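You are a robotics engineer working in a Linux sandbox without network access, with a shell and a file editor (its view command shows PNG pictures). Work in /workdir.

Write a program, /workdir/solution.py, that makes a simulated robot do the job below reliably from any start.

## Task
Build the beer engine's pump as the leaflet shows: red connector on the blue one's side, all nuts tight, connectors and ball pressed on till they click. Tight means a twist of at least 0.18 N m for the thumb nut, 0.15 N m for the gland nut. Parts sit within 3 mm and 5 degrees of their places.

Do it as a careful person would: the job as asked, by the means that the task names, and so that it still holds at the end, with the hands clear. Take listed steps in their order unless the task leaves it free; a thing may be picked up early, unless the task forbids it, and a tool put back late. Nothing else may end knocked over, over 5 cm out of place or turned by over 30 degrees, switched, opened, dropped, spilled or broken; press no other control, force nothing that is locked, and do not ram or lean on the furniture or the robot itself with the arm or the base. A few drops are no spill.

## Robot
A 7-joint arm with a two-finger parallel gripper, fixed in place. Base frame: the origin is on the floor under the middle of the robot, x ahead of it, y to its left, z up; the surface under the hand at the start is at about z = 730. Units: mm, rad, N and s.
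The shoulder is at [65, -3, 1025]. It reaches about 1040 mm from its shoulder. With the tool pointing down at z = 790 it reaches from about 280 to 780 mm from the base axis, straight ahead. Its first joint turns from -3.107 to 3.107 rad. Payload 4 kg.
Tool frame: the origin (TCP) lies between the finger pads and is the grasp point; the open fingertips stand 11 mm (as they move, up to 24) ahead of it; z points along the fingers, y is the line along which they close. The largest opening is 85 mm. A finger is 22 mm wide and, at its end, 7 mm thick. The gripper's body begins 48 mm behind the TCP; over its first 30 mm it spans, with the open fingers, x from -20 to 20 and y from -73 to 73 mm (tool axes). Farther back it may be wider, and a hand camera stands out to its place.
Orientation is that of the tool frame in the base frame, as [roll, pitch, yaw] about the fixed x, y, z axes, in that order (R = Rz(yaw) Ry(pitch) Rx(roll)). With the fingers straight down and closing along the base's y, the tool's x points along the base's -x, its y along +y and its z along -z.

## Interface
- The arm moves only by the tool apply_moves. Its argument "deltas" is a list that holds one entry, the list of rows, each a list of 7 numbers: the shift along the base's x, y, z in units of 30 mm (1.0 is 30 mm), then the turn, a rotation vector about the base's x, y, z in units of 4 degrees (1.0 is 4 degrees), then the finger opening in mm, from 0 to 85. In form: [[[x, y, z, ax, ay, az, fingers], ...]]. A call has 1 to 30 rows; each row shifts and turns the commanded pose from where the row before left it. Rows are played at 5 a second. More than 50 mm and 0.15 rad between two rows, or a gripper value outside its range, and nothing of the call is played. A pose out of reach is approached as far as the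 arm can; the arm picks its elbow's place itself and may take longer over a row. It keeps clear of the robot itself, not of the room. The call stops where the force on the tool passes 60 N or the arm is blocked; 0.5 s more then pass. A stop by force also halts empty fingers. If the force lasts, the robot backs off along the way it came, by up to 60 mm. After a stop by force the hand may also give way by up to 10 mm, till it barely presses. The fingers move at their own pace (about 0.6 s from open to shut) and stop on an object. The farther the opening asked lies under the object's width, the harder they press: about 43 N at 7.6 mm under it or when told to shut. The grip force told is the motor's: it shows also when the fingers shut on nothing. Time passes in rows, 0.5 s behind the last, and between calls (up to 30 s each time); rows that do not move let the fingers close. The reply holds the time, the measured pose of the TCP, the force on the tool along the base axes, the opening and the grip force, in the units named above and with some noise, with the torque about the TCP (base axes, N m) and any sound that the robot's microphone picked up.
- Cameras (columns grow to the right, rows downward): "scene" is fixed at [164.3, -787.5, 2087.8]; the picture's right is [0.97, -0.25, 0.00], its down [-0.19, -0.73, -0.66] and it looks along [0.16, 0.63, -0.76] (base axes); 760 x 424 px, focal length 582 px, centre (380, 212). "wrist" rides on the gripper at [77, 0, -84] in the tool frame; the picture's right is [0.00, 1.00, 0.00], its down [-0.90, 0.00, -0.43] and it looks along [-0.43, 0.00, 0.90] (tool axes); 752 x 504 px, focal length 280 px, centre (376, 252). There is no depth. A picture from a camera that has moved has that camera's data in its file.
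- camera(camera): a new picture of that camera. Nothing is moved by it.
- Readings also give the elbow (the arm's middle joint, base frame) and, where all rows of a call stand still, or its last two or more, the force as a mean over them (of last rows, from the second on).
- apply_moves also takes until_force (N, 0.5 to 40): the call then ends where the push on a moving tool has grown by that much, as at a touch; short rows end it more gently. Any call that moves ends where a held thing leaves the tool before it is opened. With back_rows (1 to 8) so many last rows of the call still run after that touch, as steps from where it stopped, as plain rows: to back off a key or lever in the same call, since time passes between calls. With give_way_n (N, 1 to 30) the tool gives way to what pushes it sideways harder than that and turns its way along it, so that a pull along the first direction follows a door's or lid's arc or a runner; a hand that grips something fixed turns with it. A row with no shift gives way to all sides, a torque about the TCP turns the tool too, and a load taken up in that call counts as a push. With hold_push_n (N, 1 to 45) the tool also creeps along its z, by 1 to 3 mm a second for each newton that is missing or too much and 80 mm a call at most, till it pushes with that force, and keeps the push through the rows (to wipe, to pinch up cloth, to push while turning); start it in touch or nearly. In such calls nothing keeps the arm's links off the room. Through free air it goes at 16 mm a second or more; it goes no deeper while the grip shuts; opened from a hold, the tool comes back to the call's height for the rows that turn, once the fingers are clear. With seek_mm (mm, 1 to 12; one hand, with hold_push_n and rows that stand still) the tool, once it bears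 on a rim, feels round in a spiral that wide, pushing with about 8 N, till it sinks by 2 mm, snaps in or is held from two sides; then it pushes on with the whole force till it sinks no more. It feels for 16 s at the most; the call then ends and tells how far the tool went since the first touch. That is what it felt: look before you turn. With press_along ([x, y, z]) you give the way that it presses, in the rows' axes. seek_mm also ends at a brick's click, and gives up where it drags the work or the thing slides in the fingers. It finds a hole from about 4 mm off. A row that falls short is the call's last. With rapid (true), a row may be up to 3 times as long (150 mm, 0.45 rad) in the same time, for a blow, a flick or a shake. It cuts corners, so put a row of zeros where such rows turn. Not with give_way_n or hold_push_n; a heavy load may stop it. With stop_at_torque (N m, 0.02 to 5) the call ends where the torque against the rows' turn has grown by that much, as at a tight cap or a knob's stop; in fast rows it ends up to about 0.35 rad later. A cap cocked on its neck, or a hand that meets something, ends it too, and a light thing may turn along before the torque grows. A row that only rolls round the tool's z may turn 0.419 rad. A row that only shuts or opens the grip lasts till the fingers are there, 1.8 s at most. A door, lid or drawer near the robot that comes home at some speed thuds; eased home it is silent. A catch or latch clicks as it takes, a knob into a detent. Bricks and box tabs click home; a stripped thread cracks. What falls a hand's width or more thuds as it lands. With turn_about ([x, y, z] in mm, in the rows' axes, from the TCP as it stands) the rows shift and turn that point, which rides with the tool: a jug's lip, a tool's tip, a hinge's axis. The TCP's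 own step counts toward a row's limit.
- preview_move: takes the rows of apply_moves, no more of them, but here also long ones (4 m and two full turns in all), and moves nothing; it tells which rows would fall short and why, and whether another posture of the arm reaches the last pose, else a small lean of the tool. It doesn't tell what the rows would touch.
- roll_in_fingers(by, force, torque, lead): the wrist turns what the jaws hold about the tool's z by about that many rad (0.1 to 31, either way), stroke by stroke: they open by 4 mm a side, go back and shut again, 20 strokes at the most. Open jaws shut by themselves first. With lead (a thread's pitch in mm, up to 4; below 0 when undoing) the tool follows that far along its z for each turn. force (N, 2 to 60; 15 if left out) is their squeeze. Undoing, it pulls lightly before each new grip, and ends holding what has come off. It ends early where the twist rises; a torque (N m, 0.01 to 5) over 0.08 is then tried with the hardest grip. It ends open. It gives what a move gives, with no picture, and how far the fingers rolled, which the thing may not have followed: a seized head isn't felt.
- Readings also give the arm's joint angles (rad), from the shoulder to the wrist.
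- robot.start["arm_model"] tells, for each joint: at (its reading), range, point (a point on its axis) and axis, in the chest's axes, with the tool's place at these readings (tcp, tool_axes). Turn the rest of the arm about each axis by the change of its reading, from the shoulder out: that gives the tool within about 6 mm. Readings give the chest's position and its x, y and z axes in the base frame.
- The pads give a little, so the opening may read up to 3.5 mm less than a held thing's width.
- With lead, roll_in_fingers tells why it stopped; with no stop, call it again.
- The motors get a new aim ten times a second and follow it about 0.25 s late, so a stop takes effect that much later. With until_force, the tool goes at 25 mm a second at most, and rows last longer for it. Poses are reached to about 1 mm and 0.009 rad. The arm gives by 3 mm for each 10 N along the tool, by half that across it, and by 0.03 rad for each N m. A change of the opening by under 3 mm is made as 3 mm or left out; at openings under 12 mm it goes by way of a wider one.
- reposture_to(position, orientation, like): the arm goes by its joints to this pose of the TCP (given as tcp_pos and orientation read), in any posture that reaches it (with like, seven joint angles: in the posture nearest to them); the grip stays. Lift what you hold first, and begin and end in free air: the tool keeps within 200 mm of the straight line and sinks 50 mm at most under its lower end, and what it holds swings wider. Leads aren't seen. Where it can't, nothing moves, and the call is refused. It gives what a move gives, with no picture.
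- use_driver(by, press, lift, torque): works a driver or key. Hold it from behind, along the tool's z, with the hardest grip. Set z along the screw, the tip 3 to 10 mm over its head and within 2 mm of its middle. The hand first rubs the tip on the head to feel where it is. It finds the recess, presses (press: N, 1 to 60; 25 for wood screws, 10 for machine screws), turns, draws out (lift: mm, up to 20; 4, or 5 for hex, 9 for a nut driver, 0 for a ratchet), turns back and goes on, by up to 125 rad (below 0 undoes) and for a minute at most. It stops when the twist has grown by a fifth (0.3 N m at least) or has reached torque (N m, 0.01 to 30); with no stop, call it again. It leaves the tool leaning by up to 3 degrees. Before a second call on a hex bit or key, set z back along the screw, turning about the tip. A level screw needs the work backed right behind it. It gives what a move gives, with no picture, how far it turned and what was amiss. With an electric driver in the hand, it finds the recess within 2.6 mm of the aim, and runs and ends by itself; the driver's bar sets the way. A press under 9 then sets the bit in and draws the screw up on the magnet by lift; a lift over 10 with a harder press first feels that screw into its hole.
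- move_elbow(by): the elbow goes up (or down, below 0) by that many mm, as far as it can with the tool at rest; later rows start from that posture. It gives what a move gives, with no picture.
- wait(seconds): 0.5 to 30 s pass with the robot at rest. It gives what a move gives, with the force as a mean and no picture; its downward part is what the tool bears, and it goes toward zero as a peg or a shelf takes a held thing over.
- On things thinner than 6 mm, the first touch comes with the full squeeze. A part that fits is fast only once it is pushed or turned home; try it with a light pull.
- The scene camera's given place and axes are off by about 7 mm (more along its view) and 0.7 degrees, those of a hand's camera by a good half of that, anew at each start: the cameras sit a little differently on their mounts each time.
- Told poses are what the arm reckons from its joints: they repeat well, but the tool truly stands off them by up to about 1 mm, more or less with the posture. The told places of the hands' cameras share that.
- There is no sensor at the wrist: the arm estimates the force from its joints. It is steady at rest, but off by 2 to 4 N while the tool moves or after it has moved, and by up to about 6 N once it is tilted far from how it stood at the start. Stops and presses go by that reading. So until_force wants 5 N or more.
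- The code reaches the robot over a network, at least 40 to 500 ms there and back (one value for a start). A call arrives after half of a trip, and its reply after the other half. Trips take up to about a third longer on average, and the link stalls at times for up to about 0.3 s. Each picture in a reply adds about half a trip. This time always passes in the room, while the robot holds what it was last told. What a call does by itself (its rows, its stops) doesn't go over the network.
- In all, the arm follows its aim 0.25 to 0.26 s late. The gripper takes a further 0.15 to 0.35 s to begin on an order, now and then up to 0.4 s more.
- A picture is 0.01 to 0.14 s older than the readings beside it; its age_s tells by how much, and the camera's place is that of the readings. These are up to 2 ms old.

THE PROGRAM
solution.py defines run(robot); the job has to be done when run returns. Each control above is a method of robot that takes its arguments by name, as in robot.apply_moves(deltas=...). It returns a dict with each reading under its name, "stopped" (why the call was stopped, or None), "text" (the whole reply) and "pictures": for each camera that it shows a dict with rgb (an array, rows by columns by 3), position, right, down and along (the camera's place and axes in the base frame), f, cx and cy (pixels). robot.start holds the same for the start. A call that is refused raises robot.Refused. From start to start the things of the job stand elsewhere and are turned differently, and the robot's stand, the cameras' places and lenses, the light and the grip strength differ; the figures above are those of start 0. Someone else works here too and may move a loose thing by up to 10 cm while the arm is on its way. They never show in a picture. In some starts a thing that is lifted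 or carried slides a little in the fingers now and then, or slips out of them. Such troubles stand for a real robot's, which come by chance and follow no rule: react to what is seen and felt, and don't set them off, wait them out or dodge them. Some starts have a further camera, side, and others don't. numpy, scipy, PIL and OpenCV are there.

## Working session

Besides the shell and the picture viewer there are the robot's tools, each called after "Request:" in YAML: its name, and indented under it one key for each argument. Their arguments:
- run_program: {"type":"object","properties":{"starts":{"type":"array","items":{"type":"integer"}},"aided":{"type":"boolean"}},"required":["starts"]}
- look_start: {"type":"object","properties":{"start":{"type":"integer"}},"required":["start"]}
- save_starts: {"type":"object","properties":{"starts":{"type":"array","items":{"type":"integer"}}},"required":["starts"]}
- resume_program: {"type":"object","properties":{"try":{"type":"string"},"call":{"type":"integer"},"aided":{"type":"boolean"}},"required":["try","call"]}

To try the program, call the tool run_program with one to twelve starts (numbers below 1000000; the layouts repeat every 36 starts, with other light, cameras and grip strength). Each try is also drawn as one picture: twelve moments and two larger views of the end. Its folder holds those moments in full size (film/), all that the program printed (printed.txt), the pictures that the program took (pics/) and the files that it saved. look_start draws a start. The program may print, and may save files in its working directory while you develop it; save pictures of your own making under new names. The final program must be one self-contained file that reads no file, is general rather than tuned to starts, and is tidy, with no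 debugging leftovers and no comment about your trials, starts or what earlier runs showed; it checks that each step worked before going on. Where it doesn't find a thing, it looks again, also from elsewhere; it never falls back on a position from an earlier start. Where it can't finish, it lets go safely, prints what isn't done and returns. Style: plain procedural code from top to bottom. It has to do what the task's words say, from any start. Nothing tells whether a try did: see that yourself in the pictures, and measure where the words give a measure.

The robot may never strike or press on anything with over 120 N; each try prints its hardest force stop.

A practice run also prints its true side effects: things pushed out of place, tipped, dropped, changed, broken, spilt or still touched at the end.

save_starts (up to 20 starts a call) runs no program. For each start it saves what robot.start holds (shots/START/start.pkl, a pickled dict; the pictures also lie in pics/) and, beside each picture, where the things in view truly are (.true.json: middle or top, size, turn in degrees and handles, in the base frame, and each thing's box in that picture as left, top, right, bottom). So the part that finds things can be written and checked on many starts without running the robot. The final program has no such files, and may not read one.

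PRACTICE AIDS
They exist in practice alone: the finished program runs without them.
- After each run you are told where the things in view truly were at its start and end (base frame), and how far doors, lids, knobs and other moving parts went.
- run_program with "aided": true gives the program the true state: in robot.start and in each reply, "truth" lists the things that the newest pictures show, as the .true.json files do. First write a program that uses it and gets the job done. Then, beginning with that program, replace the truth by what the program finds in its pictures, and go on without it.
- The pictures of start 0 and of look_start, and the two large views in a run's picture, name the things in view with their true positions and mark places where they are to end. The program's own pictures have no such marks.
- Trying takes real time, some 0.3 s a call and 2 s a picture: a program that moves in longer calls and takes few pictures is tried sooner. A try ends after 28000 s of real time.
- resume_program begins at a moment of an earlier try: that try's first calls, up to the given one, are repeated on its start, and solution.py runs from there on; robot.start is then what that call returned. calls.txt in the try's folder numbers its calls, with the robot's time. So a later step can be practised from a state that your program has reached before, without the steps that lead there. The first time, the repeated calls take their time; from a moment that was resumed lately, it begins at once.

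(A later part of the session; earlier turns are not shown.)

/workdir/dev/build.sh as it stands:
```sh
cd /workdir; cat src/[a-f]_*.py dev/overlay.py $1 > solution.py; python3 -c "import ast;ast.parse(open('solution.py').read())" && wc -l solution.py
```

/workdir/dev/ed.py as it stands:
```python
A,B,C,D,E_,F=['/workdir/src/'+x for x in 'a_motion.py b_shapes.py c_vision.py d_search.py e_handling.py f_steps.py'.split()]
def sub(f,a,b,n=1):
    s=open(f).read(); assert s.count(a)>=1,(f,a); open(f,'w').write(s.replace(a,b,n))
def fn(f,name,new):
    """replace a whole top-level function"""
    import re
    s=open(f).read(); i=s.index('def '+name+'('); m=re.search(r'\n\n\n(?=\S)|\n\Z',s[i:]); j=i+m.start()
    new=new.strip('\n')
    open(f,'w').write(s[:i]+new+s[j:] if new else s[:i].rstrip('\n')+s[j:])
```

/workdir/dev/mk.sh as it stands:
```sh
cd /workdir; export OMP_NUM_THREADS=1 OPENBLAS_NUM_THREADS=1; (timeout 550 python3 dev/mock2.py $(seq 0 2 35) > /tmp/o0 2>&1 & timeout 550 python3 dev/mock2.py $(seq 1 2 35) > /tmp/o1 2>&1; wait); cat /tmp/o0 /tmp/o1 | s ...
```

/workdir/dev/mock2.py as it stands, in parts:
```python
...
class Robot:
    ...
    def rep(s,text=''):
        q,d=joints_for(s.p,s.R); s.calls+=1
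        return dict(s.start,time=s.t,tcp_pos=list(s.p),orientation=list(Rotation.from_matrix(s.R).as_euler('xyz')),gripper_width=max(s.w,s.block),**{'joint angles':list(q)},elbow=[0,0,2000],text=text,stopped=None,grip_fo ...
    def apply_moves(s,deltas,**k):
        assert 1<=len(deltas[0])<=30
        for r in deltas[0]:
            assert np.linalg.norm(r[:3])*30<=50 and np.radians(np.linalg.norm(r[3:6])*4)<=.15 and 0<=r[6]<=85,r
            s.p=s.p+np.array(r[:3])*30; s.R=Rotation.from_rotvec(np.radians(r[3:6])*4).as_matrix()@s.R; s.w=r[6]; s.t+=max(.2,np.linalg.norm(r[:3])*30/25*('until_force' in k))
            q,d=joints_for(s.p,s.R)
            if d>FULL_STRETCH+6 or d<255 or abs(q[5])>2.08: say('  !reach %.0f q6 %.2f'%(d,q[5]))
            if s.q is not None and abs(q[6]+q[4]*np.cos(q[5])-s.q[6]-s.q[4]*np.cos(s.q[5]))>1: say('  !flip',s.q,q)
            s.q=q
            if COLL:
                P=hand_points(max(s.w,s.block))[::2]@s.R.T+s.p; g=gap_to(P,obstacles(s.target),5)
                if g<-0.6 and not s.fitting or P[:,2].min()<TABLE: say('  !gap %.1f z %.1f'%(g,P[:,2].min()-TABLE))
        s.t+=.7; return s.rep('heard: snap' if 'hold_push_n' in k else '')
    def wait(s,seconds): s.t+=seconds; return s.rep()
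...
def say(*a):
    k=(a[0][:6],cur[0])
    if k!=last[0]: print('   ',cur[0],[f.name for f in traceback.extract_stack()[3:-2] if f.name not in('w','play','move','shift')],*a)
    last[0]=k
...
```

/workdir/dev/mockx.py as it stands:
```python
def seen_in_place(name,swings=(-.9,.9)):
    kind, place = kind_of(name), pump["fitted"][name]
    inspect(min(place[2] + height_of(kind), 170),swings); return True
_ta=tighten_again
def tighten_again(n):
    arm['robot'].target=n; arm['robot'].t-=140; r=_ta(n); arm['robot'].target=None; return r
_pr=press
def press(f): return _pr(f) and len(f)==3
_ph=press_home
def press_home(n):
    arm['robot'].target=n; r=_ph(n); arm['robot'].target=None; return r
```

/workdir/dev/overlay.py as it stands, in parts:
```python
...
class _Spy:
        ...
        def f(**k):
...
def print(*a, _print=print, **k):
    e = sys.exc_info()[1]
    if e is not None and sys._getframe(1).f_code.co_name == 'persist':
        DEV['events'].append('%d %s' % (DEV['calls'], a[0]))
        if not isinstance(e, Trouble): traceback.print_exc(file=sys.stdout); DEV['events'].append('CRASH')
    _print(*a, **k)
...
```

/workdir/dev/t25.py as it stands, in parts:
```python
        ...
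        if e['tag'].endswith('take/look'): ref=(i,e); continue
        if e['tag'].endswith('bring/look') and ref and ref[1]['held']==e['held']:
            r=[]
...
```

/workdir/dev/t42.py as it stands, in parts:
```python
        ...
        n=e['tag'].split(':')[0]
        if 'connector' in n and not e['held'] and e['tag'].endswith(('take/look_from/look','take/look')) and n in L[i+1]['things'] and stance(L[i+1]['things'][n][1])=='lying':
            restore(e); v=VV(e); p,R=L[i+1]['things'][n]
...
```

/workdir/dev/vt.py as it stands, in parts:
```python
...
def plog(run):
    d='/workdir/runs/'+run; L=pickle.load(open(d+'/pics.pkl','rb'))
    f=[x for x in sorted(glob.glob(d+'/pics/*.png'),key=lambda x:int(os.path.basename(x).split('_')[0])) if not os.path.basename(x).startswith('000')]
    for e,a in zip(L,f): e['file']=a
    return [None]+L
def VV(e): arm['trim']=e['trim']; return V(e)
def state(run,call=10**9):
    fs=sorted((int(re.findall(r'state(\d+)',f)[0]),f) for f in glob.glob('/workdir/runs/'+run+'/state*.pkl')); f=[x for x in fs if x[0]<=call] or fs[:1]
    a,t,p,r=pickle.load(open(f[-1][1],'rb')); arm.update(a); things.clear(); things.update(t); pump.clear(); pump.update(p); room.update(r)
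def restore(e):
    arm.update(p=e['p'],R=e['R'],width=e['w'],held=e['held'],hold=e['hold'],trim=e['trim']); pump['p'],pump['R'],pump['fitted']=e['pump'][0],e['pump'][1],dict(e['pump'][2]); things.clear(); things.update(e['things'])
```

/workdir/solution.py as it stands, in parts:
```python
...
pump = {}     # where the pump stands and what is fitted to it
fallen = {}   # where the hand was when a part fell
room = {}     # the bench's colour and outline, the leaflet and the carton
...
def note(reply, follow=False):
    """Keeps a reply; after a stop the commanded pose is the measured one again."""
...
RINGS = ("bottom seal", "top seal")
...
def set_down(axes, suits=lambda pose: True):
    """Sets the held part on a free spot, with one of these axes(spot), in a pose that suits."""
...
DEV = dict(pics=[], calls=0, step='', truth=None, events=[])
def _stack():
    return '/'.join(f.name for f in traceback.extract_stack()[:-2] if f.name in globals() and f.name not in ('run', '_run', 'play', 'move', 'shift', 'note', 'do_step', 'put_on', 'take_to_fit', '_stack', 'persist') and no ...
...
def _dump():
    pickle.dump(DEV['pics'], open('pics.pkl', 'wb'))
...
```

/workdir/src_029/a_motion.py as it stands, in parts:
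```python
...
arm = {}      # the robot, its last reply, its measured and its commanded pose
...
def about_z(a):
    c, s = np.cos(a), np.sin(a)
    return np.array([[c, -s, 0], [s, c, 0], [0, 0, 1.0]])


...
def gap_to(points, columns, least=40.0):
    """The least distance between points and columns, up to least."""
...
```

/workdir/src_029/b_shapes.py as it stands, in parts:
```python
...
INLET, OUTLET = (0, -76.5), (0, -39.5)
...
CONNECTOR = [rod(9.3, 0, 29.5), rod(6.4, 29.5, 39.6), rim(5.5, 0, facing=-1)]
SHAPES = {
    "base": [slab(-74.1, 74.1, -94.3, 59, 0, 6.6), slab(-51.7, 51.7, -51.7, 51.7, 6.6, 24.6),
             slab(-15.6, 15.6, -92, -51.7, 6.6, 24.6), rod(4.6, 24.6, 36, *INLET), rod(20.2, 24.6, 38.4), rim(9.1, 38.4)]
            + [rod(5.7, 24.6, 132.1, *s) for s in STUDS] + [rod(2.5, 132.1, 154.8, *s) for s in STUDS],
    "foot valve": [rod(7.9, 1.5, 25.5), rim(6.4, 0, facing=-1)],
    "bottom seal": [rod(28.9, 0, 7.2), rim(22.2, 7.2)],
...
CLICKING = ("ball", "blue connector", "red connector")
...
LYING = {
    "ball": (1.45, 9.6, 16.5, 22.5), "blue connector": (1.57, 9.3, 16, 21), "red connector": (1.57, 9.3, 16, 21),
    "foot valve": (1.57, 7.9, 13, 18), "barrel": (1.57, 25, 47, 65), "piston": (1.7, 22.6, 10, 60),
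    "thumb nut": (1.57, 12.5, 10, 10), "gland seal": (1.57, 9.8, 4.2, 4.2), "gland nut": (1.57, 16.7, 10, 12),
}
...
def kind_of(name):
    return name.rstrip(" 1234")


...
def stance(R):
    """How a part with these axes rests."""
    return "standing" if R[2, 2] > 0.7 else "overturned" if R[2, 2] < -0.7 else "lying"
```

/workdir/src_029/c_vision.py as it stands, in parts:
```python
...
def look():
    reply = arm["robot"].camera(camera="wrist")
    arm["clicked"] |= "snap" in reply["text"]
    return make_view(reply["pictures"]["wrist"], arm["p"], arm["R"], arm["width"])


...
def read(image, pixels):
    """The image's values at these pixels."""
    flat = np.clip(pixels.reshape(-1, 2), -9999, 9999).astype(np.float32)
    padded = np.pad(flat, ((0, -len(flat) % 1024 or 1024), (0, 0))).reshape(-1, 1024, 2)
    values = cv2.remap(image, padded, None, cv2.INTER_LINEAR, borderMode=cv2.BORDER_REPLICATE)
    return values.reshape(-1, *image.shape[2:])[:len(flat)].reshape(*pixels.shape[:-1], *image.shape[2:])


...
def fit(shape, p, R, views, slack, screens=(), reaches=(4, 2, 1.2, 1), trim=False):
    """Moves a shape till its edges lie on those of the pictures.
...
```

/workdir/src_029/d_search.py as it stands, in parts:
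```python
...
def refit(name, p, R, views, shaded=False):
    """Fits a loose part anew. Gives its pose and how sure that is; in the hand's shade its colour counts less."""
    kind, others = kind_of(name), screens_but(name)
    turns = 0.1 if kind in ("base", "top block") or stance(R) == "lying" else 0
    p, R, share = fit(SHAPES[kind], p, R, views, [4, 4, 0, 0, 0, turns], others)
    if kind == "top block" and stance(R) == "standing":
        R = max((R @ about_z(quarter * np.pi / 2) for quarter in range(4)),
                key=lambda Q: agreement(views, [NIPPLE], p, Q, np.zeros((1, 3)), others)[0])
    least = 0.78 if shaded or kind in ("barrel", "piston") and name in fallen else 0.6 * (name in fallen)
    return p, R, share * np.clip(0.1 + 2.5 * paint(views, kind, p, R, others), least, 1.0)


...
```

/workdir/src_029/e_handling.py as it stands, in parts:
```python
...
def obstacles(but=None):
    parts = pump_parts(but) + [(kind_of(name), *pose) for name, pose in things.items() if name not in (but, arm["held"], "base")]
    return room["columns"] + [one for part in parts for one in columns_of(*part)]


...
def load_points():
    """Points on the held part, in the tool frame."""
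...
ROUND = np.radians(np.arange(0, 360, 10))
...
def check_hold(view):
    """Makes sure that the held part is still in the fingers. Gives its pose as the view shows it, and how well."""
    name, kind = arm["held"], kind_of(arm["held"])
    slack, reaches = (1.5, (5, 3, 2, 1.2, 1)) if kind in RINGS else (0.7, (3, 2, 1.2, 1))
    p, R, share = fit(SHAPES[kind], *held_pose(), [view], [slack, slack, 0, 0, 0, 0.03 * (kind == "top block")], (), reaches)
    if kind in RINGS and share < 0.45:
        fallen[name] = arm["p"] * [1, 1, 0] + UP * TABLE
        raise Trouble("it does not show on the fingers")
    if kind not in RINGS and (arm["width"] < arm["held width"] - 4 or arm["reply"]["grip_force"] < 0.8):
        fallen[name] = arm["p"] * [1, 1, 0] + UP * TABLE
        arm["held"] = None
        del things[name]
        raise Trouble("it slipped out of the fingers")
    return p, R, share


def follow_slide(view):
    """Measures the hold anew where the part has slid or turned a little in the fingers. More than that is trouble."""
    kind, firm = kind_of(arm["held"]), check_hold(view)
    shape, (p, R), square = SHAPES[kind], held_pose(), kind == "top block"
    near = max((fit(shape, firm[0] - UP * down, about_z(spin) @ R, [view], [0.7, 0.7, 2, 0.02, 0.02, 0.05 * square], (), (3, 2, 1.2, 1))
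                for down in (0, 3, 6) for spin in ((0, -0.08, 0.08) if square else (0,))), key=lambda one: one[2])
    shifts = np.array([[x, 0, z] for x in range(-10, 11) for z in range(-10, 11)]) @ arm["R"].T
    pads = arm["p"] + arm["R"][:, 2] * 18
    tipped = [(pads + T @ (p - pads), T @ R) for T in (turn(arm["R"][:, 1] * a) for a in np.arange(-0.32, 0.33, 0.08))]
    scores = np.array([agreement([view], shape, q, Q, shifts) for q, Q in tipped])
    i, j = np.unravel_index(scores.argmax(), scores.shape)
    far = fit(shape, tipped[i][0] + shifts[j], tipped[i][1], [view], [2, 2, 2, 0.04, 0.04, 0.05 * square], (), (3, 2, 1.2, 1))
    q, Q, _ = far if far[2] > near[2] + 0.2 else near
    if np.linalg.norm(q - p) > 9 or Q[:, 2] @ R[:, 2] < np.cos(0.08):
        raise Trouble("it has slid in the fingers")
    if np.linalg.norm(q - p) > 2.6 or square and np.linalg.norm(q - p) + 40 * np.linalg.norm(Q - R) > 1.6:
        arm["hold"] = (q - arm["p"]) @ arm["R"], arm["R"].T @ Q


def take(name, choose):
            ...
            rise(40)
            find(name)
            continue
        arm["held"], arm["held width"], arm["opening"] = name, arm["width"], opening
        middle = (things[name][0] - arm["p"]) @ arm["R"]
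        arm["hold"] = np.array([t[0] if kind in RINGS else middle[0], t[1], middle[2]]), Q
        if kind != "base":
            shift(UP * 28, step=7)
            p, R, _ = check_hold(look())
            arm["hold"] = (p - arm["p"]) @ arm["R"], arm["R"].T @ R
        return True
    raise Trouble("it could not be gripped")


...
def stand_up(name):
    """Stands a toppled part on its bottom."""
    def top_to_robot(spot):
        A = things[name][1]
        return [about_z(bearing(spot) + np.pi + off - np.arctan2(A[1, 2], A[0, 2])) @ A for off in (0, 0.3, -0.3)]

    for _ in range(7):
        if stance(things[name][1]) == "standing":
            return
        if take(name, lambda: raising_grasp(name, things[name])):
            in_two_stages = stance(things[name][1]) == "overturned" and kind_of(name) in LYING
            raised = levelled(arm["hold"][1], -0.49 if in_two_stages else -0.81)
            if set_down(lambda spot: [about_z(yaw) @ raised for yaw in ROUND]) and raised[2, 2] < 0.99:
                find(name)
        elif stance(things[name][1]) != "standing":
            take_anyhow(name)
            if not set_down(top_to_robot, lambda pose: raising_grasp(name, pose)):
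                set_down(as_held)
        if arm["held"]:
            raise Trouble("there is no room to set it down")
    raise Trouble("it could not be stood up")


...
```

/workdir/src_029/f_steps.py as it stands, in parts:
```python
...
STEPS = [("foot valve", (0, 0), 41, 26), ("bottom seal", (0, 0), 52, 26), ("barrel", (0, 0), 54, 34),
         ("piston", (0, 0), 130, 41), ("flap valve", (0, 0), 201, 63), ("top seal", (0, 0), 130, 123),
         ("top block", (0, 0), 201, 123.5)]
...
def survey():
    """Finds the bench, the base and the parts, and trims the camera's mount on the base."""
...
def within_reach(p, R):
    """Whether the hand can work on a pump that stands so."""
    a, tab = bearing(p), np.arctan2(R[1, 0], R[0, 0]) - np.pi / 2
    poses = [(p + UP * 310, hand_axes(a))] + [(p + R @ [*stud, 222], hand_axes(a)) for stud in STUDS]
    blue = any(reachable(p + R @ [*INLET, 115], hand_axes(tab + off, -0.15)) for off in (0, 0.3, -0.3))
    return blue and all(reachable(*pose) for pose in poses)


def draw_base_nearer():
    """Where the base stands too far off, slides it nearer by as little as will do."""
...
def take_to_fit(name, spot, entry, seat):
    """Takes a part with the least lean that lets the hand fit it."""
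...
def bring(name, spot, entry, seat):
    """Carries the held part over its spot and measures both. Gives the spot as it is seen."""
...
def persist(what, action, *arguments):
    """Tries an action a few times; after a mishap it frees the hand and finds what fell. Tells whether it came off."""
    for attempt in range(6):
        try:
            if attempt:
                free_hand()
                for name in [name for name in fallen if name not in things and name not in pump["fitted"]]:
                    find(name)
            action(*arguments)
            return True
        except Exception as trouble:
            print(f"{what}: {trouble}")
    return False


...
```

```bash
cd /workdir; cat > /tmp/e.py <<'E'
exec(open('/workdir/dev/ed.py').read())
sub(B,'"blue connector": (1.57, 9.3, 16, 21), "red connector": (1.57, 9.3, 16, 21)','"blue connector": (1.57, 9.3, 14.8, 21), "red connector": (1.57, 9.3, 14.8, 21)')
sub(D,'''    if kind == "top block" and stance(R) == "standing":
''','''    if SHAPES[kind] is CONNECTOR and stance(R) == "lying":
        other_way = fit(CONNECTOR, p + R[:, 2] * 2 * LYING[kind][2], about_z(np.pi) @ R, views, [4, 4, 0, 0, 0, turns], others)
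        if other_way[2] > share + 0.02:
            p, R, share = other_way
    if kind == "top block" and stance(R) == "standing":
''')
sub(E_,'''for yaw in ROUND]) and raised[2, 2] < 0.99:
''','''for yaw in ROUND]) and name not in CLICKING:
''')
sub(E_,'''    q, Q, _ = far if far[2] > near[2] + 0.2 else near
    if np.linalg.norm(q - p) > 9 or''','''    q, Q, share = far if far[2] > near[2] + 0.2 else near
    if share < 0.65 * arm["held share"] or np.linalg.norm(q - p) > 9 or''')
sub(E_,'''            p, R, _ = check_hold(look())
''','''            p, R, arm["held share"] = check_hold(look())
''')
E
python3 /tmp/e.py; cd dev; cat > t43.py <<'E'
import vt
from vt import *
src=open('/workdir/src/e_handling.py').read(); i=src.index('def follow_slide'); f=src[i:src.index('    if share < 0.65',i)]+'    return share,near[2],far[2],np.linalg.norm(q-p),np.degrees(np.arccos(min(1,Q[:,2]@R[:,2])))\n'
exec(f,vt.__dict__)
for run in sys.argv[1:]:
    L=plog(run); state(run,10**9); first=None; k=0
    for i,e in enumerate(L[1:],1):
        if not e['held']: continue
        restore(e); arm['held width']=0; arm['reply']={'grip_force':9}
        try:
            if e['tag'].endswith('take/look'): first=check_hold(VV(e))[2]; k=0
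            elif e['tag'].endswith(('bring/look','feel_in/look')) and k<3:
                k+=1; r=vt.follow_slide(VV(e)); print(kind_of(e['held']).replace(' ','_'),'%.2f'%(r[0]/max(first,.01)),run,i,np.array(r),flush=True)
        except Trouble as t: pass
E
export OMP_NUM_THREADS=1; cd ../runs; R1=$(ls -d 029_start100* 028_start1* 028_start2* 029_start1010); R2=$(ls -d 029_start101[1-9]); cd ../dev; (timeout 500 python3 t43.py $R1 > /tmp/p0 2>&1 & timeout 500 python3 t43.py $R2 > /tmp/p1 2>&1; wait); cat /tmp/p0 /tmp/p1 | sort -k2 -n | head -24; cat /tmp/p0 /tmp/p1 | wc -l
```

```text
blue_connector 0.56 029_start1012 132 [0.48 0.48 0.45 0.63 0.42]
piston 0.81 029_start1008 42 [0.71 0.71 0.73 0.88 0.35]
bottom_seal 0.83 029_start1015 48 [0.73 0.73 0.75 0.77 0.11]
piston 0.86 028_start199 45 [0.78 0.78 0.79 0.6  0.27]
piston 0.86 028_start207 45 [0.73 0.73 0.73 2.38 0.44]
piston 0.87 029_start1016 45 [0.75 0.75 0.74 0.68 0.45]
thumb_nut 0.87 029_start1009 69 [0.84 0.84 0.85 0.77 0.22]
piston 0.88 029_start1010 53 [0.81 0.81 0.81 0.1  0.06]
piston 0.88 029_start1015 62 [0.81 0.81 0.81 1.05 0.34]
bottom_seal 0.89 029_start1015 49 [0.79 0.79 0.86 0.69 0.32]
piston 0.89 028_start191 45 [0.81 0.81 0.81 2.34 0.82]
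top_block 0.89 028_start184 137 [0.74 0.74 0.74 1.64 0.95]
top_block 0.89 029_start1008 61 [0.68 0.68 0.68 0.07 0.48]
barrel 0.90 028_start184 57 [0.54 0.54 0.69 0.87 0.03]
bottom_seal 0.90 029_start1011 28 [0.78 0.78 0.82 0.85 0.38]
piston 0.90 029_start1019 45 [0.8  0.8  0.77 0.43 0.47]
thumb_nut 0.90 028_start184 201 [0.86 0.86 0.86 1.04 0.68]
thumb_nut 0.90 028_start184 202 [0.86 0.86 0.84 0.84 0.65]
top_block 0.90 028_start184 136 [0.75 0.75 0.75 1.   0.41]
gland_seal 0.91 029_start1009 102 [0.66 0.66 0.69 0.45 0.62]
piston 0.91 028_start187 56 [0.82 0.82 0.82 0.73 0.4 ]
piston 0.91 029_start1011 42 [0.82 0.82 0.82 2.23 0.56]
thumb_nut 0.91 029_start1009 81 [0.85 0.85 0.85 0.28 0.26]
barrel 0.92 028_start192 39 [0.75 0.75 0.67 0.87 0.4 ]
428
```

```bash
cd /workdir; python3 - <<'E'
s=open('dev/mock2.py').read()
s=s.replace("        s.t+=.7; return s.rep('heard","""            if arm['held'] and any(f.name=='travel' for f in traceback.extract_stack()):
                for u in (0,.25,.5,.75):
                    Ri=Rotation.from_rotvec(-u*np.radians(r[3:6])*4).as_matrix()@s.R; P=load_points()@Ri.T+s.p-u*np.array(r[:3])*30; g=gap_to(P,obstacles(),9)
                    if g<5: say('  !load %.1f'%g)
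        s.t+=.7; return s.rep('heard""")
open('dev/mock2.py','w').write(s)
E
sed -i 's/| grep -v "^     \\\[\\\]   !flip"/| grep -v "!flip\\|z -0.1"/' dev/mk.sh; cat dev/mk.sh; bash dev/mk.sh 40; cat /tmp/o0 /tmp/o1 | grep -A8 '!load' | grep "fitted" | cut -c1-5 | tr '\n' ' '; cat /tmp/o0 /tmp/o1 | grep "'base'" | cut -c1-3 | tr '\n' ' '
```

```text
cd /workdir; export OMP_NUM_THREADS=1 OPENBLAS_NUM_THREADS=1; (timeout 550 python3 dev/mock2.py $(seq 0 2 35) > /tmp/o0 2>&1 & timeout 550 python3 dev/mock2.py $(seq 1 2 35) > /tmp/o1 2>&1; wait); cat /tmp/o0 /tmp/o1 | sed "s/ connector//g; s/thumb nut/tn/g; s/'//g" | grep -v "fitted 16" | grep -v "is built" | grep -v "!flip\|z -0.1" | cut -c1-200 | head -${1:-60}; cat /tmp/o0 /tmp/o1 | grep -c "fitted 16"
    blue [do_step, do_step, put_on, bring, travel]   !load 3.5
    blue [do_step, do_step, put_on, bring, travel]   !load 4.8
36
4 rob 6 rob 8 rob 10 ro 31 ro 33 ro 2 r 4 r 5 r 25  
```

```bash
cd /workdir; cat /tmp/o0 /tmp/o1 | grep -A1 '!load' | cut -c1-150; cat > /tmp/e.py <<'E'
exec(open('/workdir/dev/ed.py').read())
sub(F,'[*INLET, 115]','[*INLET, 180]')
E
python3 /tmp/e.py; sed -i 's/if g<5: say/if g<9: say/' dev/mock2.py;  bash dev/mk.sh 40; cat /tmp/o0 /tmp/o1 | grep -A1 '!load' | cut -c1-150; cat /tmp/o0 /tmp/o1 | grep "'base'" | cut -c1-150
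```

```text
    blue connector ['do_step', 'do_step', 'put_on', 'bring', 'travel']   !load 3.5
The pump is built.
--
    blue connector ['do_step', 'do_step', 'put_on', 'bring', 'travel']   !load 4.8
    ball ['do_step', 'do_step', 'put_on', 'take_to_fit', 'take_standing', 'stand_up', 'set_down']   !gap 5.0 z -0.1
36
2 robot 1500 s, pics 130, calls 410, cpu 16, fitted 16 extra: {'barrel': 1, 'thumb nut 4': 1, 'thumb nut 3': 1, 'blue connector': 2, 'red connector': 
4 robot 1500 s, pics 130, calls 410, cpu 16, fitted 16 extra: {'thumb nut 4': 1, 'thumb nut 3': 1, 'blue connector': 2, 'red connector': 1, 'top block
5 robot 1460 s, pics 124, calls 380, cpu 14, fitted 16 extra: {'piston': 1, 'thumb nut 4': 1, 'blue connector': 1, 'ball': 1, 'red connector': 1, 'bas
25 robot 1559 s, pics 139, calls 452, cpu 16, fitted 16 extra: {'base': 0, 'thumb nut 3': 1, 'thumb nut 4': 1, 'blue connector': 2, 'ball': 2, 'top bl
31 robot 1573 s, pics 142, calls 468, cpu 19, fitted 16 extra: {'gland nut': 1, 'piston': 1, 'thumb nut 3': 1, 'blue connector': 2, 'ball': 2, 'top bl
```

```bash
cd /workdir; cat > dev/x7.py <<'E'
import os
_N = int(re.findall(r'start(\d+)', os.getcwd())[0]); _rng = np.random.default_rng(_N)
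class _Dropper:
    def __init__(s, r): s.r, s.Refused, s.start = r, r.Refused, r.start
    def __getattr__(s, n): return getattr(s.r, n)
    def apply_moves(s, deltas, **k):
        rows = deltas[0]
        if DEV.get('drop') and 'bring/travel' in _stack() and len(rows) > 5:
            DEV['drop'] = False; j = int(_rng.integers(0, min(9, len(rows) - 5))); kd = kind_of(arm['held']); w = rows[0][6]
            rows = [r[:6] + [w if i < j else 0.0 if kd in RINGS else min(arm['width'] + 9, 85.0)] for i, r in enumerate(rows[:j + 5])]
            s.r.apply_moves(deltas=[rows]); rep = s.r.apply_moves(deltas=[[[0, 0, 0, 0, 0, 0, w]]])
            return dict(rep, stopped='the held thing left the tool')
        return s.r.apply_moves(deltas=deltas, **k)
def _run(robot):
    robot = _Dropper(robot)
    arm.update({"robot": robot, "held": None, "grip": 85.0, "clicked": False, "trim": np.zeros(6), "failed poses": []}); pump.update({"fitted": {}}); room.update({"columns": [], "kept free": []})
    note(robot.start, True); survey(); DEV['step'] = 'x'; draw_base_nearer()
    pickle.dump(({k: v for k, v in arm.items() if k not in ('robot', 'reply') and not isinstance(k, tuple)}, things, {k: v for k, v in pump.items() if k != 'views'}, room), open('state0.pkl', 'wb'))
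    S = {s[0]: s for s in STEPS}; out = []
    def fetch(name, *place):
        DEV['step'] = name; print('==', name, DEV['calls']); take_to_fit(name, *place)
        if DEV['drop']: bring(name, *place)
        set_down(as_held)
    names = [s[0] for s in STEPS[:7]] if _N % 2 else ['piston', 'barrel'] + list(_rng.permutation(['top block', 'gland seal', 'gland nut', 'ball', 'red connector', 'thumb nut 1', 'top seal']))
    for name in map(str, names):
        if DEV['t'] > 620: break
        DEV['drop'] = name != 'foot valve' or _N % 4 == 1; t0 = DEV['t']; DEV['events'].clear()
        ok = persist(name, do_step if _N % 2 else fetch, *S[name]); _dump()
        ev = [e for e in DEV['events'] if 'thud' not in e and 'left the' not in e and 'slipped' not in e and 'show on the' not in e]
        out.append('%s %s %.0fs %s' % (name[:8], 'ok' if ok else 'FAIL', DEV['t'] - t0, ev[:2] or ''))
        if not ok:
            if _N % 2: break
            fallen.pop(name, None)
    DEV['events'][:] = out
E
grep -n "attempt in range(6)" src/f_steps.py; bash dev/build.sh dev/x7.py; sed -i 's/for attempt in range(6):/for attempt in range(3):/' solution.py
```

```text
410:    for attempt in range(6):
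1841 solution.py
```

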